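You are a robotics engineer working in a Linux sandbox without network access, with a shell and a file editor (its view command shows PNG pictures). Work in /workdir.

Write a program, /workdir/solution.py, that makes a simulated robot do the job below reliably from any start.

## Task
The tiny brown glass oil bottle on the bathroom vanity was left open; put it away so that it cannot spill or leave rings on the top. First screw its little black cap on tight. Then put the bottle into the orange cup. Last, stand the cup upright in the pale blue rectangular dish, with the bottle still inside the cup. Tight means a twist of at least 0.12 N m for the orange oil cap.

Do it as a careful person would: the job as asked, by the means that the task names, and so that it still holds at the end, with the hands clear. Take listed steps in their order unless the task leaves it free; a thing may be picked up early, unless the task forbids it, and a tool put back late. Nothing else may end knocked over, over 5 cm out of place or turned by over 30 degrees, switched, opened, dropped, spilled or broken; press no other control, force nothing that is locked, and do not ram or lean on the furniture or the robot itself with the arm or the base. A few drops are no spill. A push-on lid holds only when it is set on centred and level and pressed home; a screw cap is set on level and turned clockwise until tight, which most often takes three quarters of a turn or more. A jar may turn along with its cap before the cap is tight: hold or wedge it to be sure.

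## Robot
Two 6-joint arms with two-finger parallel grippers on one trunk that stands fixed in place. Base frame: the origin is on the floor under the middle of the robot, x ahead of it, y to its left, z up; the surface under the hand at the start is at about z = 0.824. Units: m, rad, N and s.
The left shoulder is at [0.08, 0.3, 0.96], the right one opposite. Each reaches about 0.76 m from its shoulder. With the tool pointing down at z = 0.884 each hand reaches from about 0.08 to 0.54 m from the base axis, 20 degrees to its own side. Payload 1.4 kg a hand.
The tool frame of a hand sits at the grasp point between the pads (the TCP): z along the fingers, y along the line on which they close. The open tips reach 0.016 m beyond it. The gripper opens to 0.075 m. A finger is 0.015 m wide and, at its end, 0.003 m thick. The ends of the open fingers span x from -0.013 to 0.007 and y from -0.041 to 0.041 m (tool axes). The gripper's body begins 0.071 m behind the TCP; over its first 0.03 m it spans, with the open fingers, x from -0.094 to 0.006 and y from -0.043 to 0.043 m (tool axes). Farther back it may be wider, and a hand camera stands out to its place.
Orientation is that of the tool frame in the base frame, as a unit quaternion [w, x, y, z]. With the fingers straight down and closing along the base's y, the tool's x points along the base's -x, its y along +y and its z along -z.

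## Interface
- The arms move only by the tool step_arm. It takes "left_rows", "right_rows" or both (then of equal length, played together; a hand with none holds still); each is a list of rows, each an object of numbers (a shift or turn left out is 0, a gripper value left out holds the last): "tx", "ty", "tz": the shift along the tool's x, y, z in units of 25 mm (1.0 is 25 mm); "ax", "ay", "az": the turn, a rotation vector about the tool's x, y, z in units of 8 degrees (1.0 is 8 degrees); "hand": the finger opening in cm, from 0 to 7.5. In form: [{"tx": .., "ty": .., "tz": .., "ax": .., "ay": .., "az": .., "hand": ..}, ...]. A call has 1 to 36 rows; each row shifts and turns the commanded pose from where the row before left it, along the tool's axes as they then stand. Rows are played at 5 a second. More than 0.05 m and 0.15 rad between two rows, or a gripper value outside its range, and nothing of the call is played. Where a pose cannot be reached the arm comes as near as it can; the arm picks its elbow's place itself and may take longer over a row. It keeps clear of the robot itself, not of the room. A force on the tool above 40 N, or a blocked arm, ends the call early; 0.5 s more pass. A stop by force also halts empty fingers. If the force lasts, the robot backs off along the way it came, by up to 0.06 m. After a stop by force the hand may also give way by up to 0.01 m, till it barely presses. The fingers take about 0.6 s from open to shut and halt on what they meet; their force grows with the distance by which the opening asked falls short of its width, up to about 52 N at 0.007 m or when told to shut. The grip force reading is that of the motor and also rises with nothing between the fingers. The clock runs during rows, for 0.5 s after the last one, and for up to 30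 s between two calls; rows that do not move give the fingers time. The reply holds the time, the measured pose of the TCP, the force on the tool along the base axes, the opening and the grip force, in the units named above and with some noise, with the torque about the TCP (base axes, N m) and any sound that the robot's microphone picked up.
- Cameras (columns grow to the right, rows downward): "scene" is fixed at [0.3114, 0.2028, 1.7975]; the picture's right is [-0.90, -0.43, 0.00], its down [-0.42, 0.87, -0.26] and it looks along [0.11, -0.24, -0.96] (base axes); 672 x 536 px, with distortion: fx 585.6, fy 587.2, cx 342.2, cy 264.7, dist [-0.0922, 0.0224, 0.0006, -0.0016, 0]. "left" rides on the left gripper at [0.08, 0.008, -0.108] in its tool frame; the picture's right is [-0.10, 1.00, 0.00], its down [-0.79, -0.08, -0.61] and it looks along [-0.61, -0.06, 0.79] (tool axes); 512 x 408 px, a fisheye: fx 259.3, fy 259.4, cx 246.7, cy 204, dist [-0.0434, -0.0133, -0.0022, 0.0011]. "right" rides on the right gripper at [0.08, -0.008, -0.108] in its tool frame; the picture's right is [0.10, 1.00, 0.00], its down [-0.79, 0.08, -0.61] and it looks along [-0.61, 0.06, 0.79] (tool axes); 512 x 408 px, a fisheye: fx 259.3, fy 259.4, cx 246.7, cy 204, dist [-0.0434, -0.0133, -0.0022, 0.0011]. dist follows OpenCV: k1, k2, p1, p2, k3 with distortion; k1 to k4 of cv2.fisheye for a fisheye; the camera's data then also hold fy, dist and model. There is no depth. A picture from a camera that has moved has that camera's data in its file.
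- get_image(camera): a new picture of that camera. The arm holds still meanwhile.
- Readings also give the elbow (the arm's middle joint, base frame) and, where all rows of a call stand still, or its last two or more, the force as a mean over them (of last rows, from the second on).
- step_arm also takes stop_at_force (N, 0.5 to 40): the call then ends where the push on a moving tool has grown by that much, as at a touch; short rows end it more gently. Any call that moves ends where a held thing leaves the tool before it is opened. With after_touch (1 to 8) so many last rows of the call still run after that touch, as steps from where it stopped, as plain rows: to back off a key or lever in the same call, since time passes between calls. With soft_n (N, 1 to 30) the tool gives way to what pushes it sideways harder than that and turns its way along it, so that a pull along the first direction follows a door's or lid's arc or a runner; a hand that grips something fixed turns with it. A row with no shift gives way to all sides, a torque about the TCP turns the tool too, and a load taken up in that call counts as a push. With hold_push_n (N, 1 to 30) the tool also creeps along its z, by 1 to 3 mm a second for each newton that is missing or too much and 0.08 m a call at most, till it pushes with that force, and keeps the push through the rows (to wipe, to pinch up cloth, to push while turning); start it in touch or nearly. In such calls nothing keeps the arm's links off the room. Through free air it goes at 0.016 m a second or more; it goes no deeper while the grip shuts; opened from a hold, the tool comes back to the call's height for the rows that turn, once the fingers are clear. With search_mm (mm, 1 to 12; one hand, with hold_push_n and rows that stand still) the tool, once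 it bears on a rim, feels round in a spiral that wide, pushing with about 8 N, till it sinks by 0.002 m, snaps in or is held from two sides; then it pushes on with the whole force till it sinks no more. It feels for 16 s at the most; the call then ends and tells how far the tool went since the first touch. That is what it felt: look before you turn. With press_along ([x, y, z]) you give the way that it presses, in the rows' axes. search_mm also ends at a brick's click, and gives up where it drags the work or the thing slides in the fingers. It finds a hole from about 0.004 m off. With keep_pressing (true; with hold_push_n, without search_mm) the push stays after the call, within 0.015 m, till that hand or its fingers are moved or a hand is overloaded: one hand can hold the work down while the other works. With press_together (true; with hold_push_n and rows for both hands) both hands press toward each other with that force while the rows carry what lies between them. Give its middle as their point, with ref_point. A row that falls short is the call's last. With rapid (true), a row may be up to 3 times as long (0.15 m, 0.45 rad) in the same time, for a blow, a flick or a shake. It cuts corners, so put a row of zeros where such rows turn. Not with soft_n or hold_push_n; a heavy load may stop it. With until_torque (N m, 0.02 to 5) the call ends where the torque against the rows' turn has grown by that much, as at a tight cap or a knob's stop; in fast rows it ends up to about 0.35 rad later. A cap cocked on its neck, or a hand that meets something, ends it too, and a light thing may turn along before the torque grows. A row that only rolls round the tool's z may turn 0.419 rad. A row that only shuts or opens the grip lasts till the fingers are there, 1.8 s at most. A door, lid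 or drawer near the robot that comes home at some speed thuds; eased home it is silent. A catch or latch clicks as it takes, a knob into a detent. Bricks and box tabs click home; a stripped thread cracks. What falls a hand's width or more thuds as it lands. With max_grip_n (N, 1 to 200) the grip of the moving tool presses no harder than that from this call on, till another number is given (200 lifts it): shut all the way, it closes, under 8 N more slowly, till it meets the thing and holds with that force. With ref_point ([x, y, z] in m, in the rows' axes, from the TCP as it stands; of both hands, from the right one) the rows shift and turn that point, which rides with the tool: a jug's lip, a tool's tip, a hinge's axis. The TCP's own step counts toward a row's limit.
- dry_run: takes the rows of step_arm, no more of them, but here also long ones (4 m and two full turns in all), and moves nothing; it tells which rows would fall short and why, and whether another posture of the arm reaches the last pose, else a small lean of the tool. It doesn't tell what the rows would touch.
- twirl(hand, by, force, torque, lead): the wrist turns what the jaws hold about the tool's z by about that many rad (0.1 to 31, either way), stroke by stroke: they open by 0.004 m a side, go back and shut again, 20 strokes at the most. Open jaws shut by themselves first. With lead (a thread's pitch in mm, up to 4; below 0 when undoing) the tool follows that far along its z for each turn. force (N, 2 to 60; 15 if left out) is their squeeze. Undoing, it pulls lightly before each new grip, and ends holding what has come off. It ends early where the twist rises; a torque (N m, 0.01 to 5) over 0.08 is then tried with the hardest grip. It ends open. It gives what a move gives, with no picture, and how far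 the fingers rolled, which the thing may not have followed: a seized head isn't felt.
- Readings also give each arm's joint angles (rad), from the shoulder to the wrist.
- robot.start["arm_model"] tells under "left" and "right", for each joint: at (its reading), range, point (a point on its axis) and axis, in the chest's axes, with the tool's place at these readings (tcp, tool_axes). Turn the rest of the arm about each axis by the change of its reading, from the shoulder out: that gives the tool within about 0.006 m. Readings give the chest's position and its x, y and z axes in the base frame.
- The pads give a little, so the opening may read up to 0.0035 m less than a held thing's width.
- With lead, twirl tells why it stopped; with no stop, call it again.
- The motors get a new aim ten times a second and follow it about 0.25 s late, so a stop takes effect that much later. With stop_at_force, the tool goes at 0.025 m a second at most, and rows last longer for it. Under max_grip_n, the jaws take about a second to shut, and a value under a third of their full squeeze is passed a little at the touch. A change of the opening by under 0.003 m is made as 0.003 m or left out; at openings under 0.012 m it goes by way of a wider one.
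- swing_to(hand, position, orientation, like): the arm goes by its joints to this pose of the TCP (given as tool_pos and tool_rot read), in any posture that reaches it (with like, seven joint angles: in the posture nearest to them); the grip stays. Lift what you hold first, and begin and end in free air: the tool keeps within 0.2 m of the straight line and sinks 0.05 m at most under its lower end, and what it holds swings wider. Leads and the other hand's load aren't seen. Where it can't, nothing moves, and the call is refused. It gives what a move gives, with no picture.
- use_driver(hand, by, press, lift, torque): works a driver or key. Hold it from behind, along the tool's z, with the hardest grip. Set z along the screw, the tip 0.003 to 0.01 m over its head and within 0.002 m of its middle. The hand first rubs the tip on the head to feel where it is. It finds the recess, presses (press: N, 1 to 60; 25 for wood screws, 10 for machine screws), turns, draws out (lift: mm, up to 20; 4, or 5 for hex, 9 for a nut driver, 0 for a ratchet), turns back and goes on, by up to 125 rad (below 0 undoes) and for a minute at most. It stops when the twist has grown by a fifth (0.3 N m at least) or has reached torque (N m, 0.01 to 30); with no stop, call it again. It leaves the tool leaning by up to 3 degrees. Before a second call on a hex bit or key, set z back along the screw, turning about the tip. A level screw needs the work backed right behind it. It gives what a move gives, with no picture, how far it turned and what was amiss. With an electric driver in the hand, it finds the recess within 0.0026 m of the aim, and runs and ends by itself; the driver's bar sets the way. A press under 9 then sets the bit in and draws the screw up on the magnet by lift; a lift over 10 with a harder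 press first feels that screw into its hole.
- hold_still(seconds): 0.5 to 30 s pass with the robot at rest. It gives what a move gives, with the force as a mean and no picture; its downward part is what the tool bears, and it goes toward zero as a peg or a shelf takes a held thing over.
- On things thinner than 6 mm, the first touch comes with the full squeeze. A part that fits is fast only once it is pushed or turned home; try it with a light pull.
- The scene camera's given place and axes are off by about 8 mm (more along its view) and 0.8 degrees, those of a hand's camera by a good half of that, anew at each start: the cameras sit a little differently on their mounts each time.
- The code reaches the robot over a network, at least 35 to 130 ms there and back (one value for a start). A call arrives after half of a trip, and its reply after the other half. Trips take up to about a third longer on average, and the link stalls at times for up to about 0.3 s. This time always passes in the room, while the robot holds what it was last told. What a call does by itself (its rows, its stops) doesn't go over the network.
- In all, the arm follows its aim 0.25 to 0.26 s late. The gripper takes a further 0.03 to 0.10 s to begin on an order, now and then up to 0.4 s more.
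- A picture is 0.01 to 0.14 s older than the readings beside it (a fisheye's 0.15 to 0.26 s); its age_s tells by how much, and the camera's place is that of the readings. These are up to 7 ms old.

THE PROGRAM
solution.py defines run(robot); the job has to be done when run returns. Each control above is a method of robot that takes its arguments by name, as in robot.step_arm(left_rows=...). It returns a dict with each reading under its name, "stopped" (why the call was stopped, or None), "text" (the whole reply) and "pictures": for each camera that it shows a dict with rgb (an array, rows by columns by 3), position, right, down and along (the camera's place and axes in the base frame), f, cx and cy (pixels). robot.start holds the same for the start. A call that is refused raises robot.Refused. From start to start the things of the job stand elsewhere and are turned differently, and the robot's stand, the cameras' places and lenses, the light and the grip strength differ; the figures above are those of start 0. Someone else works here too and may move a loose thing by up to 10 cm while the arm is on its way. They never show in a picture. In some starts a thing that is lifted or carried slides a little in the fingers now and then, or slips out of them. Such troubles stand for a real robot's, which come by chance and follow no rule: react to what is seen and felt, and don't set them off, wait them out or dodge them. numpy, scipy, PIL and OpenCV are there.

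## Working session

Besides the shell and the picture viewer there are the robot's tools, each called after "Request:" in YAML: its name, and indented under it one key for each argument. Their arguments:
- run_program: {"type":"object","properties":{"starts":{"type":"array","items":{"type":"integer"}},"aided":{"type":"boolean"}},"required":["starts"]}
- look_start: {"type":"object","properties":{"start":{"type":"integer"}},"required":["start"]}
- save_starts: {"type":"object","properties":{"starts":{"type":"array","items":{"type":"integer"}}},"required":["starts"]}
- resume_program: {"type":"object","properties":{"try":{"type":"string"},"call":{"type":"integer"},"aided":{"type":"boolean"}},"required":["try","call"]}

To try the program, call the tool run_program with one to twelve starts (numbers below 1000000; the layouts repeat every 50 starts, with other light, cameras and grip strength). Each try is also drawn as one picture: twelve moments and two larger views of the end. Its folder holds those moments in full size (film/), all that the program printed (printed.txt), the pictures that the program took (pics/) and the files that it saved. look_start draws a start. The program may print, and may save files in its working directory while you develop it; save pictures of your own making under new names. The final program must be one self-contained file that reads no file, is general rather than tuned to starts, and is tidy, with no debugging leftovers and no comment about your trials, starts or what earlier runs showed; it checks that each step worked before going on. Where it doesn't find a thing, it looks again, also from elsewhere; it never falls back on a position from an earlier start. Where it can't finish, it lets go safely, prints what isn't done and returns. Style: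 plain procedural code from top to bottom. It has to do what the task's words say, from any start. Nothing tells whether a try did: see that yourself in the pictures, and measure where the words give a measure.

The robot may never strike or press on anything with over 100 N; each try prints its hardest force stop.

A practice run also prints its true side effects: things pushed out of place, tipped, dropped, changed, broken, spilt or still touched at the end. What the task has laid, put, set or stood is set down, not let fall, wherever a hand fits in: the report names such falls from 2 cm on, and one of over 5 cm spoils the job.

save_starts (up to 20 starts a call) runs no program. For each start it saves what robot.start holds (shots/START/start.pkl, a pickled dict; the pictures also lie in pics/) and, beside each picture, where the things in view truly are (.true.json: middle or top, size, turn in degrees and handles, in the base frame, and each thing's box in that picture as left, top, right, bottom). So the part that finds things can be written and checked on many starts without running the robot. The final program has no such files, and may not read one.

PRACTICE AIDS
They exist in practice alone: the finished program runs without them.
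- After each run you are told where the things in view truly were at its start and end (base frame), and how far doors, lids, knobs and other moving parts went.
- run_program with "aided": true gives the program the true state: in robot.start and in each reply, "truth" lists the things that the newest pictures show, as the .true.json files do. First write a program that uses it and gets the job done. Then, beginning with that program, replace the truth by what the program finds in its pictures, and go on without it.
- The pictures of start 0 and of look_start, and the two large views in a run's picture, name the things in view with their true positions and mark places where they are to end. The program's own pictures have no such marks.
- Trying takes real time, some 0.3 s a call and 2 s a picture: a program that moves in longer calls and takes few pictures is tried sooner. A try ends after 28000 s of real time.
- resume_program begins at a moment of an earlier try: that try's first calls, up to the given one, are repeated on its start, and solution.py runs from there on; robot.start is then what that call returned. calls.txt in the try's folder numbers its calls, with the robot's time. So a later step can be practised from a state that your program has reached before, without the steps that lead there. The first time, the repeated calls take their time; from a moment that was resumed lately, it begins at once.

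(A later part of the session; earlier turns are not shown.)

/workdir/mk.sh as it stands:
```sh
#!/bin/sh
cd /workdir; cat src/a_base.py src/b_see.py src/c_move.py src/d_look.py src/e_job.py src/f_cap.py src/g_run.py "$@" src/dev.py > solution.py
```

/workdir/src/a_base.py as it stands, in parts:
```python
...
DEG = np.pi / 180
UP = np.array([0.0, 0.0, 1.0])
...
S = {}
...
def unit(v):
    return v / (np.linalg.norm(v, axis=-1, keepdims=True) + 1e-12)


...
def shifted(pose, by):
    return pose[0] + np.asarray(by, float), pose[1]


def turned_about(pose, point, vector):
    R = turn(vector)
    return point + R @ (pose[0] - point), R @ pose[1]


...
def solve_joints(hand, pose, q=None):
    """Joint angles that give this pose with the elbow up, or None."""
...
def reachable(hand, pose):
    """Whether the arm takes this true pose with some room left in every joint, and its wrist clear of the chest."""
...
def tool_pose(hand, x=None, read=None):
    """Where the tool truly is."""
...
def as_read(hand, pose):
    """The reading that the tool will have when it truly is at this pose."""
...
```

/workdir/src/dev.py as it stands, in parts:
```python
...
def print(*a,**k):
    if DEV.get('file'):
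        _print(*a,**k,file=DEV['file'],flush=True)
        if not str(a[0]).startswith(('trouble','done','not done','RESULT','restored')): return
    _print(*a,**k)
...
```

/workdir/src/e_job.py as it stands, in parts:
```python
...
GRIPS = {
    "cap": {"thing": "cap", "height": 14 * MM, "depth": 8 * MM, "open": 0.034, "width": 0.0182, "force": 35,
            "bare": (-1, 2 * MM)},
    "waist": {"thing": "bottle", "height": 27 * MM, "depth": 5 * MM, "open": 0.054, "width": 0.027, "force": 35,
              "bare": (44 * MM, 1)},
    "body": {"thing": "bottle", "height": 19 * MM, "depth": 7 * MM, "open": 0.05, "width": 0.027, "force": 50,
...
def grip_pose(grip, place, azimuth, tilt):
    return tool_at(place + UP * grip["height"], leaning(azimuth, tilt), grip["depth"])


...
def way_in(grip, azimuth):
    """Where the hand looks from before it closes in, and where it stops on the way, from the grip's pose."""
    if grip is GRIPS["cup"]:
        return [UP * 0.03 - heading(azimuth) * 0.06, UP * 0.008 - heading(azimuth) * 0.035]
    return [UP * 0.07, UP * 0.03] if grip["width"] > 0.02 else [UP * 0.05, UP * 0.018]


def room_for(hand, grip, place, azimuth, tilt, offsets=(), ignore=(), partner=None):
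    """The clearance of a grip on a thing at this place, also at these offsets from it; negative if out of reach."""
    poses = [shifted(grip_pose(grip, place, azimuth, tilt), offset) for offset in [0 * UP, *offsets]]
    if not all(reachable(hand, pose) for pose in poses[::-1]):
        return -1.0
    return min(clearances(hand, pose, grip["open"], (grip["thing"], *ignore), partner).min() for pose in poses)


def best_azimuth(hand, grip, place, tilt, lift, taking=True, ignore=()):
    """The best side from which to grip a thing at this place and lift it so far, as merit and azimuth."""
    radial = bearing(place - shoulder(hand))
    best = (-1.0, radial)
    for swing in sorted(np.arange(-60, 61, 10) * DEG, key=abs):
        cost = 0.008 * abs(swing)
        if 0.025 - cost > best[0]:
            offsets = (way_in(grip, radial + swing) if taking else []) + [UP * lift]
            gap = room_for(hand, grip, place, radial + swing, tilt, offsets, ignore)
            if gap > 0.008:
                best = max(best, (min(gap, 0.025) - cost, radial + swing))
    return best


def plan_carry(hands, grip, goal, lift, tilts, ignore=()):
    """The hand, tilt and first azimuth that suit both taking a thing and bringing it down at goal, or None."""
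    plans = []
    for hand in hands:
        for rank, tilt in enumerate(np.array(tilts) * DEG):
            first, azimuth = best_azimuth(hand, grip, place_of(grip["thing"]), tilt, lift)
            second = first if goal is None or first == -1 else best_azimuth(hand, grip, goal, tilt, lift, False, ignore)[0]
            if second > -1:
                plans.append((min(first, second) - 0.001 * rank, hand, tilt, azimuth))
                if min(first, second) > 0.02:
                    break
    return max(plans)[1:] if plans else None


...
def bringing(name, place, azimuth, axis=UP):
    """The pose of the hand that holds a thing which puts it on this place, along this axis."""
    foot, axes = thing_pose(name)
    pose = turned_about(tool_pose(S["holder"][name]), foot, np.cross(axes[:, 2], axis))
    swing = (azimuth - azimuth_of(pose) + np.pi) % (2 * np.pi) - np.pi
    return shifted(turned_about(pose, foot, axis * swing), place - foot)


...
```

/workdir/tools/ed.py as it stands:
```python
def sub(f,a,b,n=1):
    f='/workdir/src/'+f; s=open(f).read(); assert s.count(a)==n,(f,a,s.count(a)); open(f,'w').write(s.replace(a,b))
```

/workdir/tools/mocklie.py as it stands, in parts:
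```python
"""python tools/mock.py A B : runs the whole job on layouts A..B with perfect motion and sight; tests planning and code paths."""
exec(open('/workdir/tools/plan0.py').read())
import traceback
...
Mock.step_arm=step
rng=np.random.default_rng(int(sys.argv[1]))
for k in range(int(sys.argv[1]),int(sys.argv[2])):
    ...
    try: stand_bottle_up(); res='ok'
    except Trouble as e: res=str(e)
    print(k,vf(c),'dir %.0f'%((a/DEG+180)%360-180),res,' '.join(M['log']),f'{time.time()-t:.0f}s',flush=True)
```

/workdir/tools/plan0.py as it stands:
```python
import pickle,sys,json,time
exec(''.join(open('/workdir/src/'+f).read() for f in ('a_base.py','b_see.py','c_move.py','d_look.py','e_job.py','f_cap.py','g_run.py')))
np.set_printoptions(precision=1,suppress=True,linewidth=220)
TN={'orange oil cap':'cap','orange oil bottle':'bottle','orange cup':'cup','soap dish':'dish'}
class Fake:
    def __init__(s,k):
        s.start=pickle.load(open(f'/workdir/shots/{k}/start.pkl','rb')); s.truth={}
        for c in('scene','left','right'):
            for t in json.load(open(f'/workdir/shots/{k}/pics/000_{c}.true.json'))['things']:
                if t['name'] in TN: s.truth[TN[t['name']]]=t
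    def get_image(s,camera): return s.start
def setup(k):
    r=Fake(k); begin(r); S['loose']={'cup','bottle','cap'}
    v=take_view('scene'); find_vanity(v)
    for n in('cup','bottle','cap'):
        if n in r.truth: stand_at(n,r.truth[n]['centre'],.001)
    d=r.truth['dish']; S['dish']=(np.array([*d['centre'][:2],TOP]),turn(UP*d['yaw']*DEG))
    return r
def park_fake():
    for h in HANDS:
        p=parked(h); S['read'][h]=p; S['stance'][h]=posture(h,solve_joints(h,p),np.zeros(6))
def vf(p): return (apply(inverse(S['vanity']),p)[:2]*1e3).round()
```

```bash
cd /workdir; cat > /tmp/e.py <<'E'
import sys; sys.path.insert(0,'/workdir/tools')
from ed import sub
sub('e_job.py','def best_azimuth(hand, grip, place, tilt, lift, taking=True, ignore=()):','def best_azimuth(hand, grip, place, tilt, lift, ignore=()):')
sub('e_job.py','''            offsets = (way_in(grip, radial + swing) if taking else []) + [UP * lift]
            gap = room_for(hand, grip, place, radial + swing, tilt, offsets, ignore)
''','''            gap = room_for(hand, grip, place, radial + swing, tilt, way_in(grip, radial + swing) + [UP * lift], ignore)
''')
sub('e_job.py','lift, False, ignore)','lift, ignore)',2)
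E
python3 /tmp/e.py
(timeout 560 python3 tools/mocklie.py 0 20 > /tmp/m1.txt 2>&1 &  timeout 560 python3 tools/mocklie.py 20 40 > /tmp/m2.txt 2>&1; wait); cat /tmp/m1.txt /tmp/m2.txt | cut -c1-160 | grep -v ' ok .*lower'
(timeout 400 python3 tools/mock.py 0 15 > /tmp/m1.txt 2>&1 &  timeout 400 python3 tools/mock.py 15 30 > /tmp/m2.txt 2>&1; wait); cat /tmp/m1.txt /tmp/m2.txt | grep -v '^done' | sed 's/ \[0\]//g; s/[0-9]* calls [0-9]* pics//' | cut -c1-200
```

```text
1 [ 58. 250.] dir -23 the bottle lies out of reach  0s
5 [ 69. 285.] dir -126 the bottle lies out of reach  0s
   UNREACHABLE left
8 [ 39. 263.] dir 122 the left hand was stopped on its way (out of reach) l:swivel/40 lean 60 [0] lower tilt 20 0s
   UNREACHABLE left
12 [ 34. 142.] dir -151 the left hand was stopped on its way (out of reach) l:swivel/40 lean 60 [0] lower tilt 20 0s
13 [ 53. 343.] dir 159 the bottle lies out of reach  0s
14 [ 70. 348.] dir 166 the bottle lies out of reach  0s
15 [ 57. 344.] dir 41 the bottle lies out of reach  0s
16 [ 67. 352.] dir 5 the bottle lies out of reach  0s
17 [ 62. 235.] dir 84 the bottle lies out of reach  0s
   UNREACHABLE right
22 [ 56. 228.] dir -130 the right hand was stopped on its way (out of reach) r:swivel/40 lean 60 [0] lower tilt 20 0s
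25 [ 32. 211.] dir 93 the bottle lies out of reach  0s
   UNREACHABLE left
27 [ 30. 223.] dir -132 the left hand was stopped on its way (out of reach) l:swivel/40 lean 60 [0] lower tilt 20 0s
   UNREACHABLE left
29 [ 36. 198.] dir -153 the left hand was stopped on its way (out of reach) l:swivel/40 lean 60 [0] lower tilt 20 0s
   UNREACHABLE left
34 [ 26. 248.] dir 141 the left hand was stopped on its way (out of reach) l:swivel/40 lean 60 [0] lower tilt 20 1s
0  264s r:waist/40 r:body/88 l:cap/30 [14] l:top/25 r:cup/45 7s
1  266s r:waist/40 r:body/88 l:cap/40 [15] l:top/25 r:cup/45 7s
2  265s l:cup/45 r:body/88 l:cap/40 [15] (l care 0.8) l:top/30 l:cup/45 4s
3  272s r:waist/40 r:body/88 l:cap/45 [15] l:top/35 r:cup/50 5s
4  275s r:waist/40 r:body/88 l:cap/55 [16] (l care 0.7) l:top/40 l:cup/45 13s
5  271s r:waist/40 r:body/88 l:cap/55 [16] l:top/30 l:cup/50 6s
6  270s r:waist/40 r:body/88 l:cap/55 [16] l:top/35 l:cup/45 4s
7  266s l:waist/40 r:body/88 l:cap/40 [15] l:top/25 r:cup/45 8s
8  265s l:cup/45 r:body/88 l:cap/40 [15] l:top/30 l:cup/45 4s
9  241s r:body/88 l:cap/40 [15] (l care 0.7) l:top/30 l:cup/45 3s
10  272s r:body/88 l:cap/55 [16] (l care 0.8) l:top/30 l:cup/45 3s
11  247s r:body/88 l:cap/55 [16] l:top/30 l:cup/50 3s
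12  242s r:body/88 l:cap/40 [15] l:top/25 r:cup/45 2s
13  243s r:body/88 l:cap/40 [15] r:top/40 r:cup/45 2s
14  270s r:waist/40 r:body/88 l:cap/45 [15] (l care 0.7) l:top/30 r:cup/45 9s
15  242s r:body/88 l:cap/40 [15] l:top/25 r:cup/45 3s
16  242s r:body/88 l:cap/40 [15] l:top/25 r:cup/45 3s
17  244s r:body/88 l:cap/40 [15] l:top/30 r:cup/45 2s
18  264s r:waist/40 r:body/88 l:cap/40 [15] l:top/25 r:cup/45 5s
19  247s r:body/88 l:cap/55 [16] l:top/30 l:cup/45 3s
20  264s r:waist/40 r:body/88 l:cap/40 [15] l:top/25 r:cup/45 3s
21  290s r:waist/40 r:body/88 l:cap/40 [15] (l care 0.8) l:top/30 r:cup/45 30s
22  269s l:waist/40 r:body/88 l:cap/40 [15] l:top/30 l:cup/45 9s
23  288s l:cup/45 r:waist/40 r:body/88 l:cap/40 [15] l:top/30 l:cup/45 5s
24  248s r:body/88 l:cap/55 [16] l:top/30 l:cup/45 3s
25  245s r:body/88 l:cap/40 [15] l:top/25 l:cup/45 3s
26  292s r:waist/40 r:body/88 l:cap/55 [16] (l care 0.8) l:top/35 l:cup/45 7s
27  246s r:body/88 l:cap/50 [16] l:top/30 l:cup/50 4s
28  265s l:cup/45 r:body/88 l:cap/40 [15] l:top/30 l:cup/45 4s
29  248s r:body/88 l:cap/40 [15] (l care 0.7) l:top/35 r:cup/45 3s
```

```bash
cd /workdir; sed "s/except Trouble as e: res=str(e)/except Trouble as e: res=str(e)+' '.join(f.name for f in traceback.extract_tb(e.__traceback__))+str(tool_pose('left')[0]*1e3)+str(read_joints('left'))+str(azimuth_of(tool_pose('left'))\/DEG)/" tools/mocklie.py > /tmp/ml.py; python3 /tmp/ml.py 0 13 | grep stopped; python3 - <<'E'
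exec(open('/workdir/tools/plan0.py').read())
setup(0); np.set_printoptions(precision=2); print(S['arm']['left']['range'])
E
```

```text
8 [ 39. 263.] dir 122 the left hand was stopped on its way (out of reach)<module> stand_bottle_up set_down release go[493.9  75.3 895. ][0.5 1.  0.7 1.3 1.6 0. ]-27.198958455171944 l:swivel/40 lean 60 [0] lower tilt 20 0s
12 [ 34. 142.] dir -151 the left hand was stopped on its way (out of reach)<module> stand_bottle_up set_down release go[461.   21.9 895. ][ 0.6  1.   0.7  1.3  1.6 -0. ]-34.87885943272373 l:swivel/40 lean 60 [0] lower tilt 20 0s
[[-2.58  3.02]
 [-1.54  2.06]
 [ 0.03  3.05]
 [-1.54  1.54]
 [ 0.03  3.11]
 [-2.06  2.06]]
```

```bash
cd /workdir; python3 - <<'E'
s=open('/tmp/ml.py').read()
s=s.replace("rng=np.random","""_ba=best_azimuth
def best_azimuth(h,g,p,t,l,i=()):
    o=_ba(h,g,p,t,l,i)
    if k==8 and o[0]>-1: print(h,p*1e3,t/DEG,l,o[0],o[1]/DEG)
    return o
rng=np.random""")
open('/tmp/ml2.py','w').write(s)
E
python3 /tmp/ml2.py 0 9 | tail -5
```

```text
7 [ 65. 344.] dir 129 ok l:swivel/40 lean 60 [46v] lower tilt 20 1s
left [496.1  75.6 829. ] 20.440288355965126 0.012 0.025 -27.211752582015386
left [496.1  75.6 829. ] 20.454762285578944 0.04634963736429309 0.025 -27.211752582015386
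   UNREACHABLE left
8 [ 39. 263.] dir 122 the left hand was stopped on its way (out of reach)<module> stand_bottle_up set_down release go[493.9  75.3 895. ][0.5 1.  0.7 1.3 1.6 0. ]-27.198958455171944 l:swivel/40 lean 60 [0] lower tilt 20 0s
```

```bash
cd /workdir; python3 - <<'E'
exec(open('/workdir/tools/plan0.py').read())
setup(8); np.set_printoptions(precision=2)
for up in (0,.012,.018,.03,.046,.05):
    p=shifted(grip_pose(GRIPS['swivel'],np.array([.4961,.0756,.829]),-27.2*DEG,20.45*DEG),UP*up)
    print(up,reachable('left',p),solve_joints('left',p),solve_joints('left',as_read('left',p)))
E
```

```text
0 True [0.48 0.72 1.18 0.89 1.57 0.  ] [0.48 0.71 1.17 0.89 1.57 0.  ]
0.012 True [0.48 0.71 1.14 0.93 1.57 0.  ] [0.48 0.71 1.13 0.93 1.57 0.  ]
0.018 True [0.48 0.71 1.12 0.96 1.57 0.  ] [0.48 0.71 1.11 0.96 1.57 0.  ]
0.03 True [0.48 0.71 1.07 1.01 1.57 0.  ] [0.48 0.71 1.06 1.01 1.57 0.  ]
0.046 True [0.48 0.72 0.99 1.07 1.57 0.  ] [0.48 0.71 0.99 1.07 1.57 0.  ]
0.05 True [0.48 0.72 0.97 1.09 1.57 0.  ] [0.48 0.72 0.97 1.09 1.57 0.  ]
```

```bash
cd /workdir; cat > /tmp/e.py <<'E'
import sys; sys.path.insert(0,'/workdir/tools')
from ed import sub
sub('e_job.py','''    pose = turned_about(tool_pose(S["holder"][name]), foot, np.cross(axes[:, 2], axis))
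''','''    righting = unit(np.cross(axes[:, 2], axis)) * np.arccos(min(1.0, axes[:, 2] @ axis))
    pose = turned_about(tool_pose(S["holder"][name]), foot, righting)
''')
E
python3 /tmp/e.py
(timeout 560 python3 tools/mocklie.py 0 20 > /tmp/m1.txt 2>&1 &  timeout 560 python3 tools/mocklie.py 20 40 > /tmp/m2.txt 2>&1; wait); cat /tmp/m1.txt /tmp/m2.txt | cut -c1-160 | grep -v ' ok .*lower'; cat /tmp/m1.txt /tmp/m2.txt | grep -o 'lower tilt.* ' | sort | uniq -c
```

```text
1 [ 58. 250.] dir -23 the bottle lies out of reach  0s
5 [ 69. 285.] dir -126 the bottle lies out of reach  0s
13 [ 53. 343.] dir 159 the bottle lies out of reach  0s
14 [ 70. 348.] dir 166 the bottle lies out of reach  0s
15 [ 57. 344.] dir 41 the bottle lies out of reach  0s
16 [ 67. 352.] dir 5 the bottle lies out of reach  0s
17 [ 62. 235.] dir 84 the bottle lies out of reach  0s
25 [ 32. 211.] dir 93 the bottle lies out of reach  0s
29 [ 36. 198.] dir -153 ok l:swivel/40 lean 60 1s
34 [ 26. 248.] dir 141 ok l:swivel/40 lean 60 1s
      5 lower tilt 10 
      4 lower tilt 21 
      5 lower tilt 40 
      4 lower tilt 55 
      1 lower tilt 65 
      8 lower tilt 74 
      3 lower tilt 85 
```

```bash
cd /workdir; ./mk.sh; cp solution.py best_v4.py; python3 -c "import ast;ast.parse(open('solution.py').read())"
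```

```text
(no output)
```

Request:
run_program:
  starts: [79,71,72,74,75,76,77,78,50,53,54,57]
  aided: true

```text
start 79: the program ran to its end; ended at 534 s after 270 calls; force stops 0; side effects: none; picture: runs/024_start79/film.png
truly, at the start (base frame, m): orange oil bottle middle [0.459, -0.013, 0.858], turned -84.0 degrees; orange cup middle [0.541, 0.043, 0.872], turned 32.0 degrees; soap dish middle [0.477, -0.228, 0.839], turned -80.0 degrees; curling iron middle [0.508, -0.426, 0.843], turned -45.0 degrees; hair dryer cord middle [0.432, -0.472, 0.927]; coil hair tie middle [0.401, -0.465, 0.974], turned 35.0 degrees; curling iron clamp middle [0.542, -0.46, 0.861], turned to -0.0 degrees (shut 0.0, open 20.0); curling iron cord middle [0.525, -0.377, 0.719]; water spray trigger middle [0.607, -0.345, 0.96], turned to -0.0 degrees (shut 0.0, open 22.0); glass ring dish middle [0.453, -0.516, 0.985], turned -45.0 degrees; water spray bottle middle [0.636, -0.362, 0.917], turned -120.0 degrees; orange oil cap middle [0.643, 0.134, 0.837], turned -45.0 degrees; toilet flush lever middle [0.439, -0.553, 0.728], turned to -0.0 degrees (shut 0.0, open 32.0); coil hair tie middle [0.503, -0.574, 0.974], turned -45.0 degrees; beard wash bottle middle [0.716, -0.33, 0.899], turned -155.0 degrees; beard wash pump middle [0.713, -0.324, 0.997], slid to -0.0 (shut 0.0, open 0.014)
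truly, at the end (base frame, m): orange oil bottle middle [0.483, -0.23, 0.867], turned -92.0 degrees; orange cup middle [0.479, -0.227, 0.877], turned 9.0 degrees; soap dish middle [0.477, -0.228, 0.839], turned -80.0 degrees; coil hair tie middle [0.401, -0.465, 0.974], turned 35.0 degrees; orange oil cap middle [0.483, -0.23, 0.896], turned -139.0 degrees; curling iron switch middle [0.465, -0.383, 0.866], slid to 0.0 (shut 0.0, open 0.012); hair dryer cord middle [0.432, -0.472, 0.927]; fuchsia lipstick middle [0.378, -0.52, 0.995], turned -45.0 degrees; fuchsia lipstick cap middle [0.378, -0.52, 1.02], turned -45.0 degrees; glass ring dish middle [0.453, -0.516, 0.985], turned -45.0 degrees; coil hair tie middle [0.393, -0.566, 0.974], turned -5.0 degrees; curling iron middle [0.508, -0.426, 0.843], turned -45.0 degrees; water spray trigger middle [0.607, -0.345, 0.96], turned to -0.0 degrees (shut 0.0, open 22.0); curling iron clamp middle [0.542, -0.46, 0.861], turned to -0.0 degrees (shut 0.0, open 20.0); black claw clip middle [0.444, -0.606, 0.989], turned -30.0 degrees; coil hair tie middle [0.503, -0.574, 0.974], turned -45.0 degrees
truly, parts that move: curling iron clamp turns from 0 (shut) to 20 (open) degrees: -0 at the start, -0 to -0 on the way, -0 at the end; water spray trigger turns from 0 (shut) to 22 (open) degrees: -0 at the start, -0 to -0 on the way, -0 at the end; toilet flush lever turns from 0 (shut) to 32 (open) degrees: -0 at the start, -0 to -0 on the way, -0 at the end; beard wash pump slides from 0 (shut) to 14 (open) mm: -0 at the start, -0 to -0 on the way, -0 at the end; curling iron switch slides from 0 (shut) to 12 (open) mm: 0 at the start, 0 to 0 on the way, 0 at the end; sink stopper slides from 0 (shut) to 6 (open) mm: 0 at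 the start, 0 to 0 on the way, 0 at the end; cold sink handle turns from 0 (shut) to 70 (open) degrees: 0 at the start, 0 to 0 on the way, 0 at the end; hot sink handle turns from 0 (shut) to 70 (open) degrees: 0 at the start, 0 to 0 on the way, 0 at the end
done: the capped bottle stands in the cup, and the cup in the dish

start 71: the program ran to its end; ended at 493 s after 254 calls; force stops 0; side effects: none; picture: runs/024_start71/film.png
truly, at the start (base frame, m): orange oil bottle middle [0.447, -0.064, 0.858], turned -122.0 degrees; orange cup middle [0.53, 0.048, 0.872], turned 150.0 degrees; soap dish middle [0.482, -0.26, 0.839], turned -38.0 degrees; curling iron middle [0.508, -0.426, 0.843], turned -45.0 degrees; hair dryer cord middle [0.432, -0.472, 0.927]; coil hair tie middle [0.401, -0.465, 0.974], turned 35.0 degrees; curling iron clamp middle [0.542, -0.46, 0.861], turned to -0.0 degrees (shut 0.0, open 20.0); curling iron cord middle [0.525, -0.377, 0.719]; water spray trigger middle [0.607, -0.345, 0.96], turned to -0.0 degrees (shut 0.0, open 22.0); glass ring dish middle [0.453, -0.516, 0.985], turned -45.0 degrees; fuchsia lipstick middle [0.378, -0.52, 0.995], turned -45.0 degrees; water spray bottle middle [0.636, -0.362, 0.917], turned -120.0 degrees; fuchsia lipstick cap middle [0.378, -0.52, 1.02], turned -45.0 degrees; coil hair tie middle [0.393, -0.566, 0.974], turned -5.0 degrees; toilet flush lever middle [0.439, -0.553, 0.728], turned to -0.0 degrees (shut 0.0, open 32.0); orange oil cap middle [0.643, 0.134, 0.837], turned -45.0 degrees
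truly, at the end (base frame, m): orange oil bottle middle [0.483, -0.263, 0.867], turned -145.0 degrees; orange cup middle [0.48, -0.261, 0.877], turned 118.0 degrees; soap dish middle [0.482, -0.26, 0.839], turned -38.0 degrees; coil hair tie middle [0.401, -0.465, 0.974], turned 35.0 degrees; orange oil cap middle [0.483, -0.263, 0.896], turned -140.0 degrees; curling iron switch middle [0.465, -0.383, 0.866], slid to 0.0 (shut 0.0, open 0.012); hair dryer cord middle [0.432, -0.472, 0.927]; fuchsia lipstick middle [0.378, -0.52, 0.995], turned -45.0 degrees; fuchsia lipstick cap middle [0.378, -0.52, 1.02], turned -45.0 degrees; glass ring dish middle [0.453, -0.516, 0.985], turned -45.0 degrees; coil hair tie middle [0.393, -0.566, 0.974], turned -5.0 degrees; curling iron middle [0.508, -0.426, 0.843], turned -45.0 degrees; water spray trigger middle [0.607, -0.345, 0.96], turned to -0.0 degrees (shut 0.0, open 22.0); curling iron clamp middle [0.542, -0.46, 0.861], turned to -0.0 degrees (shut 0.0, open 20.0); black claw clip middle [0.444, -0.606, 0.989], turned -30.0 degrees; perfume bottle middle [0.442, -0.491, 1.247], turned -135.0 degrees
truly, parts that move: curling iron clamp turns from 0 (shut) to 20 (open) degrees: -0 at the start, -0 to -0 on the way, -0 at the end; water spray trigger turns from 0 (shut) to 22 (open) degrees: -0 at the start, -0 to -0 on the way, -0 at the end; toilet flush lever turns from 0 (shut) to 32 (open) degrees: -0 at the start, -0 to -0 on the way, -0 at the end; black claw clip jaw turns from 0 (shut) to 45 (open) degrees: -0 at the start, -0 to -0 on the way, -0 at the end; curling iron switch slides from 0 (shut) to 12 (open) mm: 0 at the start, 0 to 0 on the way, 0 at the end; sink stopper slides from 0 (shut) to 6 (open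) mm: 0 at the start, 0 to 0 on the way, 0 at the end; beard wash pump slides from 0 (shut) to 14 (open) mm: -0 at the start, -0 to -0 on the way, -0 at the end; cold sink handle turns from 0 (shut) to 70 (open) degrees: 0 at the start, 0 to 0 on the way, 0 at the end
done: the capped bottle stands in the cup, and the cup in the dish

start 72: the program ran to its end; ended at 487 s after 250 calls; force stops 0; side effects: none; picture: runs/024_start72/film.png
truly, at the start (base frame, m): orange oil bottle middle [0.445, -0.063, 0.858], turned 110.0 degrees; orange cup middle [0.55, 0.137, 0.872], turned -114.0 degrees; soap dish middle [0.481, -0.182, 0.839], turned -40.0 degrees; curling iron middle [0.508, -0.355, 0.843], turned -45.0 degrees; hair dryer cord middle [0.432, -0.401, 0.927]; coil hair tie middle [0.401, -0.394, 0.974], turned 35.0 degrees; curling iron clamp middle [0.542, -0.389, 0.861], turned to -0.0 degrees (shut 0.0, open 20.0); curling iron cord middle [0.525, -0.306, 0.719]; water spray trigger middle [0.607, -0.275, 0.96], turned to -0.0 degrees (shut 0.0, open 22.0); fuchsia lipstick middle [0.378, -0.449, 0.995], turned -45.0 degrees; glass ring dish middle [0.453, -0.445, 0.985], turned -45.0 degrees; water spray bottle middle [0.636, -0.291, 0.917], turned -120.0 degrees; fuchsia lipstick cap middle [0.378, -0.449, 1.02], turned -45.0 degrees; orange oil cap middle [0.643, 0.205, 0.837], turned -45.0 degrees; coil hair tie middle [0.393, -0.495, 0.974], turned -5.0 degrees; toilet flush lever middle [0.439, -0.482, 0.728], turned to -0.0 degrees (shut 0.0, open 32.0)
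truly, at the end (base frame, m): orange oil bottle middle [0.482, -0.184, 0.867], turned 104.0 degrees; orange cup middle [0.48, -0.182, 0.877], turned -140.0 degrees; soap dish middle [0.481, -0.182, 0.839], turned -40.0 degrees; coil hair tie middle [0.401, -0.394, 0.974], turned 35.0 degrees; fuchsia lipstick middle [0.378, -0.449, 0.995], turned -45.0 degrees; fuchsia lipstick cap middle [0.378, -0.449, 1.02], turned -45.0 degrees; hair dryer cord middle [0.432, -0.401, 0.927]; curling iron switch middle [0.465, -0.312, 0.866], slid to 0.0 (shut 0.0, open 0.012); coil hair tie middle [0.393, -0.495, 0.974], turned -5.0 degrees; glass ring dish middle [0.453, -0.445, 0.985], turned -45.0 degrees; orange oil cap middle [0.482, -0.184, 0.896], turned -122.0 degrees; curling iron middle [0.508, -0.355, 0.843], turned -45.0 degrees; black claw clip middle [0.444, -0.535, 0.989], turned -30.0 degrees; black claw clip jaw middle [0.433, -0.554, 0.985], turned to -0.0 degrees (shut 0.0, open 45.0); curling iron clamp middle [0.542, -0.389, 0.861], turned to -0.0 degrees (shut 0.0, open 20.0); coil hair tie middle [0.503, -0.503, 0.974], turned -45.0 degrees
truly, parts that move: curling iron clamp turns from 0 (shut) to 20 (open) degrees: -0 at the start, -0 to -0 on the way, -0 at the end; water spray trigger turns from 0 (shut) to 22 (open) degrees: -0 at the start, -0 to -0 on the way, -0 at the end; toilet flush lever turns from 0 (shut) to 32 (open) degrees: -0 at the start, -0 to -0 on the way, -0 at the end; black claw clip jaw turns from 0 (shut) to 45 (open) degrees: -0 at the start, -0 to -0 on the way, -0 at the end; curling iron switch slides from 0 (shut) to 12 (open) mm: 0 at the start, 0 to 0 on the way, 0 at the end; hair dryer switch slides from 0 (shut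) to 18 (open) mm: 0 at the start, 0 to 0 on the way, 0 at the end; beard wash pump slides from 0 (shut) to 14 (open) mm: -0 at the start, -0 to -0 on the way, -0 at the end; cold sink handle turns from 0 (shut) to 70 (open) degrees: 0 at the start, 0 to 0 on the way, 0 at the end
done: the capped bottle stands in the cup, and the cup in the dish

start 74: the program ran to its end; ended at 523 s after 305 calls; force stops 0; side effects: orange oil/cap is still touched; picture: runs/024_start74/film.png
truly, at the start (base frame, m): orange oil bottle middle [0.407, -0.021, 0.858], turned 14.0 degrees; orange cup middle [0.564, 0.157, 0.872], turned -19.0 degrees; soap dish middle [0.459, -0.152, 0.839], turned 57.0 degrees; curling iron middle [0.508, -0.355, 0.843], turned -45.0 degrees; hair dryer cord middle [0.432, -0.401, 0.927]; coil hair tie middle [0.401, -0.394, 0.974], turned 35.0 degrees; curling iron clamp middle [0.542, -0.389, 0.861], turned to -0.0 degrees (shut 0.0, open 20.0); curling iron cord middle [0.525, -0.306, 0.719]; water spray trigger middle [0.607, -0.275, 0.96], turned to -0.0 degrees (shut 0.0, open 22.0); fuchsia lipstick middle [0.378, -0.449, 0.995], turned -45.0 degrees; glass ring dish middle [0.453, -0.445, 0.985], turned -45.0 degrees; water spray bottle middle [0.636, -0.291, 0.917], turned -120.0 degrees; fuchsia lipstick cap middle [0.378, -0.449, 1.02], turned -45.0 degrees; orange oil cap middle [0.643, 0.205, 0.837], turned -45.0 degrees; coil hair tie middle [0.393, -0.495, 0.974], turned -5.0 degrees; toilet flush lever middle [0.439, -0.482, 0.728], turned to -0.0 degrees (shut 0.0, open 32.0)
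truly, at the end (base frame, m): orange oil bottle middle [0.555, 0.15, 0.984], turned 44.0 degrees; orange cup middle [0.564, 0.157, 0.872], turned -19.0 degrees; soap dish middle [0.459, -0.152, 0.839], turned 57.0 degrees; orange oil cap middle [0.556, 0.15, 1.012], turned -54.0 degrees; coil hair tie middle [0.401, -0.394, 0.974], turned 35.0 degrees; fuchsia lipstick middle [0.378, -0.449, 0.995], turned -45.0 degrees; fuchsia lipstick cap middle [0.378, -0.449, 1.02], turned -45.0 degrees; hair dryer cord middle [0.432, -0.401, 0.927]; coil hair tie middle [0.393, -0.495, 0.974], turned -5.0 degrees; curling iron switch middle [0.465, -0.312, 0.866], slid to 0.0 (shut 0.0, open 0.012); glass ring dish middle [0.453, -0.445, 0.985], turned -45.0 degrees; curling iron middle [0.508, -0.355, 0.843], turned -45.0 degrees; black claw clip middle [0.444, -0.535, 0.989], turned -30.0 degrees; black claw clip jaw middle [0.433, -0.554, 0.985], turned to -0.0 degrees (shut 0.0, open 45.0); coil hair tie middle [0.503, -0.503, 0.974], turned -45.0 degrees; curling iron clamp middle [0.542, -0.389, 0.861], turned to -0.0 degrees (shut 0.0, open 20.0)
truly, parts that move: curling iron clamp turns from 0 (shut) to 20 (open) degrees: -0 at the start, -0 to -0 on the way, -0 at the end; water spray trigger turns from 0 (shut) to 22 (open) degrees: -0 at the start, -0 to -0 on the way, -0 at the end; toilet flush lever turns from 0 (shut) to 32 (open) degrees: -0 at the start, -0 to -0 on the way, -0 at the end; curling iron switch slides from 0 (shut) to 12 (open) mm: 0 at the start, 0 to 0 on the way, 0 at the end; beard wash pump slides from 0 (shut) to 14 (open) mm: -0 at the start, -0 to -0 on the way, -0 at the end; sink stopper slides from 0 (shut) to 6 (open) mm: 0 at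 the start, 0 to 0 on the way, 0 at the end; cold sink handle turns from 0 (shut) to 70 (open) degrees: 0 at the start, 0 to 0 on the way, 0 at the end; face mist spray button slides from 0 (shut) to 5 (open) mm: -0 at the start, -0 to -0 on the way, -0 at the end
trouble: the left hand was stopped on its way (out of reach)
trouble while letting go: the left hand was stopped on its way (out of reach)
trouble while letting go: the left hand was stopped on its way (out of reach)
trouble: the left hand is not free
trouble while letting go: the left hand was stopped on its way (out of reach)
trouble while letting go: the left hand was stopped on its way (out of reach)
trouble: the left hand is not free
trouble: the bottle is not in the cup
trouble: the left hand was stopped on its way (out of reach)
trouble while letting go: the left hand was stopped on its way (out of reach)
trouble while letting go: the left hand was stopped on its way (out of reach)
trouble: the left hand is not free
trouble while letting go: the left hand was stopped on its way (out of reach)
trouble while letting go: the left hand was stopped on its way (out of reach)
trouble: the left hand is not free
trouble while letting go: the left hand was stopped on its way (out of reach)
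trouble while letting go: the left hand was stopped on its way (out of reach)
trouble: the left hand is not free
trouble while letting go: the left hand was stopped on its way (out of reach)
trouble while letting go: the left hand was stopped on its way (out of reach)
trouble: the left hand is not free
trouble while letting go: the left hand was stopped on its way (out of reach)
trouble while letting go: the left hand was stopped on its way (out of reach)
trouble: the left hand is not free
trouble while letting go: the left hand was stopped on its way (out of reach)
trouble while letting go: the left hand was stopped on its way (out of reach)
not done: cup in dish

start 75: the program ran to its end; ended at 420 s after 218 calls; force stops 0; side effects: none; picture: runs/024_start75/film.png
truly, at the start (base frame, m): orange oil bottle middle [0.438, 0.02, 0.858], turned 121.0 degrees; orange cup middle [0.537, 0.132, 0.872], turned -69.0 degrees; soap dish middle [0.484, -0.172, 0.839], turned -173.0 degrees; curling iron middle [0.508, -0.355, 0.843], turned -45.0 degrees; hair dryer cord middle [0.432, -0.401, 0.927]; coil hair tie middle [0.401, -0.394, 0.974], turned 35.0 degrees; curling iron clamp middle [0.542, -0.389, 0.861], turned to -0.0 degrees (shut 0.0, open 20.0); curling iron cord middle [0.525, -0.306, 0.719]; water spray trigger middle [0.607, -0.275, 0.96], turned to -0.0 degrees (shut 0.0, open 22.0); glass ring dish middle [0.453, -0.445, 0.985], turned -45.0 degrees; water spray bottle middle [0.636, -0.291, 0.917], turned -120.0 degrees; orange oil cap middle [0.643, 0.205, 0.837], turned -45.0 degrees; coil hair tie middle [0.393, -0.495, 0.974], turned -5.0 degrees; toilet flush lever middle [0.439, -0.482, 0.728], turned to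 -0.0 degrees (shut 0.0, open 32.0); coil hair tie middle [0.503, -0.503, 0.974], turned -45.0 degrees; beard wash bottle middle [0.716, -0.26, 0.899], turned -155.0 degrees
truly, at the end (base frame, m): orange oil bottle middle [0.484, -0.173, 0.867], turned 112.0 degrees; orange cup middle [0.483, -0.172, 0.877], turned -88.0 degrees; soap dish middle [0.484, -0.172, 0.839], turned -173.0 degrees; coil hair tie middle [0.401, -0.394, 0.974], turned 35.0 degrees; fuchsia lipstick middle [0.378, -0.449, 0.995], turned -45.0 degrees; fuchsia lipstick cap middle [0.378, -0.449, 1.02], turned -45.0 degrees; hair dryer cord middle [0.432, -0.401, 0.927]; curling iron switch middle [0.465, -0.312, 0.866], slid to 0.0 (shut 0.0, open 0.012); coil hair tie middle [0.393, -0.495, 0.974], turned -5.0 degrees; glass ring dish middle [0.453, -0.445, 0.985], turned -45.0 degrees; orange oil cap middle [0.484, -0.173, 0.896], turned -125.0 degrees; curling iron middle [0.508, -0.355, 0.843], turned -45.0 degrees; black claw clip middle [0.444, -0.535, 0.989], turned -30.0 degrees; black claw clip jaw middle [0.433, -0.554, 0.985], turned to -0.0 degrees (shut 0.0, open 45.0); curling iron clamp middle [0.542, -0.389, 0.861], turned to -0.0 degrees (shut 0.0, open 20.0); coil hair tie middle [0.503, -0.503, 0.974], turned -45.0 degrees
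truly, parts that move: curling iron clamp turns from 0 (shut) to 20 (open) degrees: -0 at the start, -0 to -0 on the way, -0 at the end; water spray trigger turns from 0 (shut) to 22 (open) degrees: -0 at the start, -0 to -0 on the way, -0 at the end; toilet flush lever turns from 0 (shut) to 32 (open) degrees: -0 at the start, -0 to -0 on the way, -0 at the end; black claw clip jaw turns from 0 (shut) to 45 (open) degrees: -0 at the start, -0 to -0 on the way, -0 at the end; perfume spray button slides from 0 (shut) to 5 (open) mm: -0 at the start, -0 to -0 on the way, -0 at the end; curling iron switch slides from 0 (shut) to 12 (open) mm: 0 at the start, 0 to 0 on the way, 0 at the end; hair dryer switch slides from 0 (shut) to 18 (open) mm: 0 at the start, 0 to 0 on the way, 0 at the end; sink stopper slides from 0 (shut) to 6 (open) mm: 0 at the start, 0 to 0 on the way, 0 at the end
done: the capped bottle stands in the cup, and the cup in the dish

start 76: the program ran to its end; ended at 465 s after 247 calls; force stops 0; side effects: soap cup is still touched; picture: runs/024_start76/film.png
truly, at the start (base frame, m): orange oil bottle middle [0.533, 0.048, 0.858], turned -37.0 degrees; orange cup middle [0.578, 0.11, 0.872], turned 48.0 degrees; soap dish middle [0.52, -0.129, 0.839], turned 142.0 degrees; coil hair tie middle [0.472, -0.394, 0.974], turned 35.0 degrees; hair dryer cord middle [0.503, -0.401, 0.927]; curling iron switch middle [0.535, -0.312, 0.866], slid to 0.0 (shut 0.0, open 0.012); fuchsia lipstick middle [0.449, -0.449, 0.995], turned -45.0 degrees; fuchsia lipstick cap middle [0.449, -0.449, 1.02], turned -45.0 degrees; coil hair tie middle [0.464, -0.495, 0.974], turned -5.0 degrees; glass ring dish middle [0.523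, -0.445, 0.985], turned -45.0 degrees; curling iron middle [0.579, -0.355, 0.843], turned -45.0 degrees; toilet flush lever middle [0.51, -0.482, 0.728], turned to -0.0 degrees (shut 0.0, open 32.0); curling iron clamp middle [0.612, -0.389, 0.861], turned to -0.0 degrees (shut 0.0, open 20.0); black claw clip middle [0.515, -0.535, 0.989], turned -30.0 degrees; orange oil cap middle [0.714, 0.205, 0.837], turned -45.0 degrees; curling iron cord middle [0.595, -0.306, 0.719]
truly, at the end (base frame, m): orange cup middle [0.516, -0.111, 0.903], turned 27.0 degrees; soap dish middle [0.52, -0.129, 0.839], turned 142.0 degrees; curling iron switch middle [0.535, -0.312, 0.866], slid to 0.0 (shut 0.0, open 0.012); water spray trigger middle [0.678, -0.275, 0.96], turned to -0.0 degrees (shut 0.0, open 22.0); coil hair tie middle [0.472, -0.394, 0.974], turned 35.0 degrees; fuchsia lipstick middle [0.449, -0.449, 0.995], turned -45.0 degrees; fuchsia lipstick cap middle [0.449, -0.449, 1.02], turned -45.0 degrees; curling iron middle [0.579, -0.355, 0.843], turned -45.0 degrees; water spray bottle middle [0.707, -0.291, 0.917], turned -120.0 degrees; hair dryer cord middle [0.503, -0.401, 0.927]; coil hair tie middle [0.464, -0.495, 0.974], turned -5.0 degrees; curling iron cord middle [0.595, -0.306, 0.719]; curling iron clamp middle [0.612, -0.389, 0.861], turned to -0.0 degrees (shut 0.0, open 20.0); beard wash pump middle [0.784, -0.253, 0.997], slid to -0.0 (shut 0.0, open 0.014); beard wash bottle middle [0.787, -0.26, 0.899], turned -155.0 degrees; glass ring dish middle [0.523, -0.445, 0.985], turned -45.0 degrees
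truly, parts that move: curling iron switch slides from 0 (shut) to 12 (open) mm: 0 at the start, 0 to 0 on the way, 0 at the end; toilet flush lever turns from 0 (shut) to 32 (open) degrees: -0 at the start, -0 to -0 on the way, -0 at the end; curling iron clamp turns from 0 (shut) to 20 (open) degrees: -0 at the start, -0 to -0 on the way, -0 at the end; black claw clip jaw turns from 0 (shut) to 45 (open) degrees: -0 at the start, -0 to -0 on the way, -0 at the end; hair dryer switch slides from 0 (shut) to 18 (open) mm: 0 at the start, 0 to 0 on the way, 0 at the end; water spray trigger turns from 0 (shut) to 22 (open) degrees: -0 at the start, -0 to -0 on the way, -0 at the end; sink stopper slides from 0 (shut) to 6 (open) mm: 0 at the start, 0 to 0 on the way, 0 at the end; beard wash pump slides from 0 (shut) to 14 (open) mm: -0 at the start, -0 to -0 on the way, -0 at the end
trouble: the left hand was stopped on its way (out of reach)
trouble while letting go: the left hand was stopped on its way (out of reach)
trouble while letting go: the left hand was stopped on its way (out of reach)
done: the capped bottle stands in the cup, and the cup in the dish

start 77: the program ran to its end; ended at 845 s after 511 calls; force stops 0; side effects: soap cup is still touched; picture: runs/024_start77/film.png
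truly, at the start (base frame, m): orange oil bottle middle [0.433, 0.054, 0.858], turned 17.0 degrees; orange cup middle [0.557, 0.154, 0.872], turned 33.0 degrees; soap dish middle [0.482, -0.183, 0.839], turned 153.0 degrees; curling iron middle [0.508, -0.355, 0.843], turned -45.0 degrees; hair dryer cord middle [0.432, -0.401, 0.927]; coil hair tie middle [0.401, -0.394, 0.974], turned 35.0 degrees; curling iron clamp middle [0.542, -0.389, 0.861], turned to -0.0 degrees (shut 0.0, open 20.0); curling iron cord middle [0.525, -0.306, 0.719]; water spray trigger middle [0.607, -0.275, 0.96], turned to -0.0 degrees (shut 0.0, open 22.0); fuchsia lipstick middle [0.378, -0.449, 0.995], turned -45.0 degrees; glass ring dish middle [0.453, -0.445, 0.985], turned -45.0 degrees; water spray bottle middle [0.636, -0.291, 0.917], turned -120.0 degrees; fuchsia lipstick cap middle [0.378, -0.449, 1.02], turned -45.0 degrees; orange oil cap middle [0.643, 0.205, 0.837], turned -45.0 degrees; coil hair tie middle [0.393, -0.495, 0.974], turned -5.0 degrees; toilet flush lever middle [0.439, -0.482, 0.728], turned to -0.0 degrees (shut 0.0, open 32.0)
truly, at the end (base frame, m): orange cup middle [0.477, -0.162, 0.915], turned -4.0 degrees; soap dish middle [0.482, -0.183, 0.839], turned 153.0 degrees; curling iron switch middle [0.465, -0.312, 0.866], slid to 0.0 (shut 0.0, open 0.012); water spray trigger middle [0.607, -0.275, 0.96], turned to -0.0 degrees (shut 0.0, open 22.0); coil hair tie middle [0.401, -0.394, 0.974], turned 35.0 degrees; fuchsia lipstick middle [0.378, -0.449, 0.995], turned -45.0 degrees; fuchsia lipstick cap middle [0.378, -0.449, 1.02], turned -45.0 degrees; water spray bottle middle [0.636, -0.291, 0.917], turned -120.0 degrees; curling iron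 middle [0.508, -0.355, 0.843], turned -45.0 degrees; hair dryer cord middle [0.432, -0.401, 0.927]; curling iron clamp middle [0.542, -0.389, 0.861], turned to -0.0 degrees (shut 0.0, open 20.0); coil hair tie middle [0.393, -0.495, 0.974], turned -5.0 degrees; beard wash pump middle [0.713, -0.253, 0.997], slid to -0.0 (shut 0.0, open 0.014); beard wash bottle middle [0.716, -0.26, 0.899], turned -155.0 degrees; glass ring dish middle [0.453, -0.445, 0.985], turned -45.0 degrees; curling iron cord middle [0.525, -0.306, 0.719]
truly, parts that move: curling iron clamp turns from 0 (shut) to 20 (open) degrees: -0 at the start, -0 to -0 on the way, -0 at the end; water spray trigger turns from 0 (shut) to 22 (open) degrees: -0 at the start, -0 to -0 on the way, -0 at the end; toilet flush lever turns from 0 (shut) to 32 (open) degrees: -0 at the start, -0 to -0 on the way, -0 at the end; black claw clip jaw turns from 0 (shut) to 45 (open) degrees: -0 at the start, -0 to -0 on the way, -0 at the end; curling iron switch slides from 0 (shut) to 12 (open) mm: 0 at the start, 0 to 0 on the way, 0 at the end; sink stopper slides from 0 (shut) to 6 (open) mm: 0 at the start, 0 to 0 on the way, 0 at the end; cold sink handle turns from 0 (shut) to 70 (open) degrees: 0 at the start, 0 to 0 on the way, 0 at the end; beard wash pump slides from 0 (shut) to 14 (open) mm: -0 at the start, -0 to -0 on the way, -0 at the end
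trouble: the left hand was stopped on its way (out of reach)
trouble while letting go: the left hand was stopped on its way (out of reach)
trouble: the left hand was stopped on its way (out of reach)
trouble while letting go: the left hand was stopped on its way (out of reach)
trouble: the left hand was stopped on its way (out of reach)
trouble: the left hand was stopped on its way (out of reach)
trouble while letting go: the left hand was stopped on its way (out of reach)
trouble while letting go: the left hand was stopped on its way (out of reach)
trouble: the left hand is not free
trouble: the left hand was stopped on its way (out of reach)
trouble while letting go: the left hand was stopped on its way (out of reach)
trouble while letting go: the left hand was stopped on its way (out of reach)
trouble: the left hand is not free
trouble: the left hand was stopped on its way (out of reach)
trouble: the left hand was stopped on its way (out of reach)
trouble while letting go: the left hand was stopped on its way (out of reach)
trouble while letting go: the left hand was stopped on its way (out of reach)
done: the capped bottle stands in the cup, and the cup in the dish

start 78: the program ran to its end; ended at 468 s after 250 calls; force stops 0; side effects: none; picture: runs/024_start78/film.png
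truly, at the start (base frame, m): orange oil bottle middle [0.4, -0.009, 0.858], turned 120.0 degrees; orange cup middle [0.578, 0.169, 0.872], turned 48.0 degrees; soap dish middle [0.449, -0.115, 0.839], turned 127.0 degrees; curling iron middle [0.508, -0.355, 0.843], turned -45.0 degrees; hair dryer cord middle [0.432, -0.401, 0.927]; coil hair tie middle [0.401, -0.394, 0.974], turned 35.0 degrees; curling iron clamp middle [0.542, -0.389, 0.861], turned to -0.0 degrees (shut 0.0, open 20.0); curling iron cord middle [0.525, -0.306, 0.719]; water spray trigger middle [0.607, -0.275, 0.96], turned to -0.0 degrees (shut 0.0, open 22.0); fuchsia lipstick middle [0.378, -0.449, 0.995], turned -45.0 degrees; glass ring dish middle [0.453, -0.445, 0.985], turned -45.0 degrees; water spray bottle middle [0.636, -0.291, 0.917], turned -120.0 degrees; orange oil cap middle [0.643, 0.205, 0.837], turned -45.0 degrees; fuchsia lipstick cap middle [0.378, -0.449, 1.02], turned -45.0 degrees; coil hair tie middle [0.393, -0.495, 0.974], turned -5.0 degrees; toilet flush lever middle [0.439, -0.482, 0.728], turned to -0.0 degrees (shut 0.0, open 32.0)
truly, at the end (base frame, m): orange oil bottle middle [0.45, -0.115, 0.867], turned 103.0 degrees; orange cup middle [0.45, -0.115, 0.877], turned 17.0 degrees; soap dish middle [0.449, -0.115, 0.839], turned 127.0 degrees; coil hair tie middle [0.401, -0.394, 0.974], turned 35.0 degrees; fuchsia lipstick middle [0.378, -0.449, 0.995], turned -45.0 degrees; fuchsia lipstick cap middle [0.378, -0.449, 1.02], turned -45.0 degrees; hair dryer cord middle [0.432, -0.401, 0.927]; coil hair tie middle [0.393, -0.495, 0.974], turned -5.0 degrees; curling iron switch middle [0.465, -0.312, 0.866], slid to 0.0 (shut 0.0, open 0.012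); glass ring dish middle [0.453, -0.445, 0.985], turned -45.0 degrees; orange oil cap middle [0.45, -0.115, 0.896], turned -111.0 degrees; curling iron middle [0.508, -0.355, 0.843], turned -45.0 degrees; black claw clip middle [0.444, -0.535, 0.989], turned -30.0 degrees; black claw clip jaw middle [0.433, -0.554, 0.985], turned to -0.0 degrees (shut 0.0, open 45.0); hair dryer switch middle [0.2, -0.615, 1.021], slid to 0.0 (shut 0.0, open 0.018); coil hair tie middle [0.503, -0.503, 0.974], turned -45.0 degrees
truly, parts that move: curling iron clamp turns from 0 (shut) to 20 (open) degrees: -0 at the start, -0 to -0 on the way, -0 at the end; water spray trigger turns from 0 (shut) to 22 (open) degrees: -0 at the start, -0 to -0 on the way, -0 at the end; toilet flush lever turns from 0 (shut) to 32 (open) degrees: -0 at the start, -0 to -0 on the way, -0 at the end; curling iron switch slides from 0 (shut) to 12 (open) mm: 0 at the start, 0 to 0 on the way, 0 at the end; black claw clip jaw turns from 0 (shut) to 45 (open) degrees: -0 at the start, -0 to -0 on the way, -0 at the end; sink stopper slides from 0 (shut) to 6 (open) mm: 0 at the start, 0 to 0 on the way, 0 at the end; beard wash pump slides from 0 (shut) to 14 (open) mm: -0 at the start, -0 to -0 on the way, -0 at the end; cold sink handle turns from 0 (shut) to 70 (open) degrees: 0 at the start, 0 to 0 on the way, 0 at the end
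done: the capped bottle stands in the cup, and the cup in the dish

start 50: the program ran to its end; ended at 486 s after 253 calls; force stops 0; side effects: none; picture: runs/024_start50/film.png
truly, at the start (base frame, m): orange oil bottle middle [0.431, -0.066, 0.858], turned -34.0 degrees; orange cup middle [0.508, 0.092, 0.872], turned -11.0 degrees; soap dish middle [0.441, -0.208, 0.839], turned -143.0 degrees; curling iron switch middle [0.429, -0.347, 0.866], slid to 0.0 (shut 0.0, open 0.012); curling iron middle [0.473, -0.391, 0.843], turned -45.0 degrees; water spray trigger middle [0.572, -0.31, 0.96], turned to -0.0 degrees (shut 0.0, open 22.0); hair dryer cord middle [0.397, -0.437, 0.927]; curling iron cord middle [0.489, -0.341, 0.719]; curling iron clamp middle [0.506, -0.424, 0.861], turned to -0.0 degrees (shut 0.0, open 20.0); water spray bottle middle [0.601, -0.327, 0.917], turned -120.0 degrees; orange oil cap middle [0.608, 0.17, 0.837], turned -45.0 degrees; glass ring dish middle [0.417, -0.481, 0.985], turned -45.0 degrees; fuchsia lipstick cap middle [0.343, -0.484, 1.02], turned -45.0 degrees; beard wash bottle middle [0.681, -0.295, 0.899], turned -155.0 degrees; beard wash pump middle [0.678, -0.288, 0.997], slid to -0.0 (shut 0.0, open 0.014); coil hair tie middle [0.358, -0.53, 0.974], turned -5.0 degrees
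truly, at the end (base frame, m): orange oil bottle middle [0.45, -0.212, 0.867], turned -45.0 degrees; orange cup middle [0.444, -0.209, 0.877], turned -39.0 degrees; soap dish middle [0.441, -0.208, 0.839], turned -143.0 degrees; coil hair tie middle [0.366, -0.429, 0.974], turned 35.0 degrees; hair dryer cord middle [0.397, -0.437, 0.927]; curling iron switch middle [0.429, -0.347, 0.866], slid to 0.0 (shut 0.0, open 0.012); fuchsia lipstick middle [0.343, -0.484, 0.995], turned -45.0 degrees; fuchsia lipstick cap middle [0.343, -0.484, 1.02], turned -45.0 degrees; orange oil cap middle [0.45, -0.212, 0.896], turned -144.0 degrees; glass ring dish middle [0.417, -0.481, 0.985], turned -45.0 degrees; coil hair tie middle [0.358, -0.53, 0.974], turned -5.0 degrees; curling iron middle [0.473, -0.391, 0.843], turned -45.0 degrees; curling iron clamp middle [0.506, -0.424, 0.861], turned to -0.0 degrees (shut 0.0, open 20.0); water spray trigger middle [0.572, -0.31, 0.96], turned to -0.0 degrees (shut 0.0, open 22.0); black claw clip middle [0.409, -0.57, 0.989], turned -30.0 degrees; coil hair tie middle [0.468, -0.539, 0.974], turned -45.0 degrees
truly, parts that move: curling iron switch slides from 0 (shut) to 12 (open) mm: 0 at the start, 0 to 0 on the way, 0 at the end; water spray trigger turns from 0 (shut) to 22 (open) degrees: -0 at the start, -0 to -0 on the way, -0 at the end; curling iron clamp turns from 0 (shut) to 20 (open) degrees: -0 at the start, -0 to -0 on the way, -0 at the end; beard wash pump slides from 0 (shut) to 14 (open) mm: -0 at the start, -0 to -0 on the way, -0 at the end; toilet flush lever turns from 0 (shut) to 32 (open) degrees: -0 at the start, -0 to -0 on the way, -0 at the end; black claw clip jaw turns from 0 (shut) to 45 (open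) degrees: -0 at the start, -0 to -0 on the way, -0 at the end; sink stopper slides from 0 (shut) to 6 (open) mm: 0 at the start, 0 to 0 on the way, 0 at the end; cold sink handle turns from 0 (shut) to 70 (open) degrees: 0 at the start, 0 to 0 on the way, 0 at the end
done: the capped bottle stands in the cup, and the cup in the dish

start 53: the program ran to its end; ended at 546 s after 276 calls; force stops 0; side effects: none; picture: runs/024_start53/film.png
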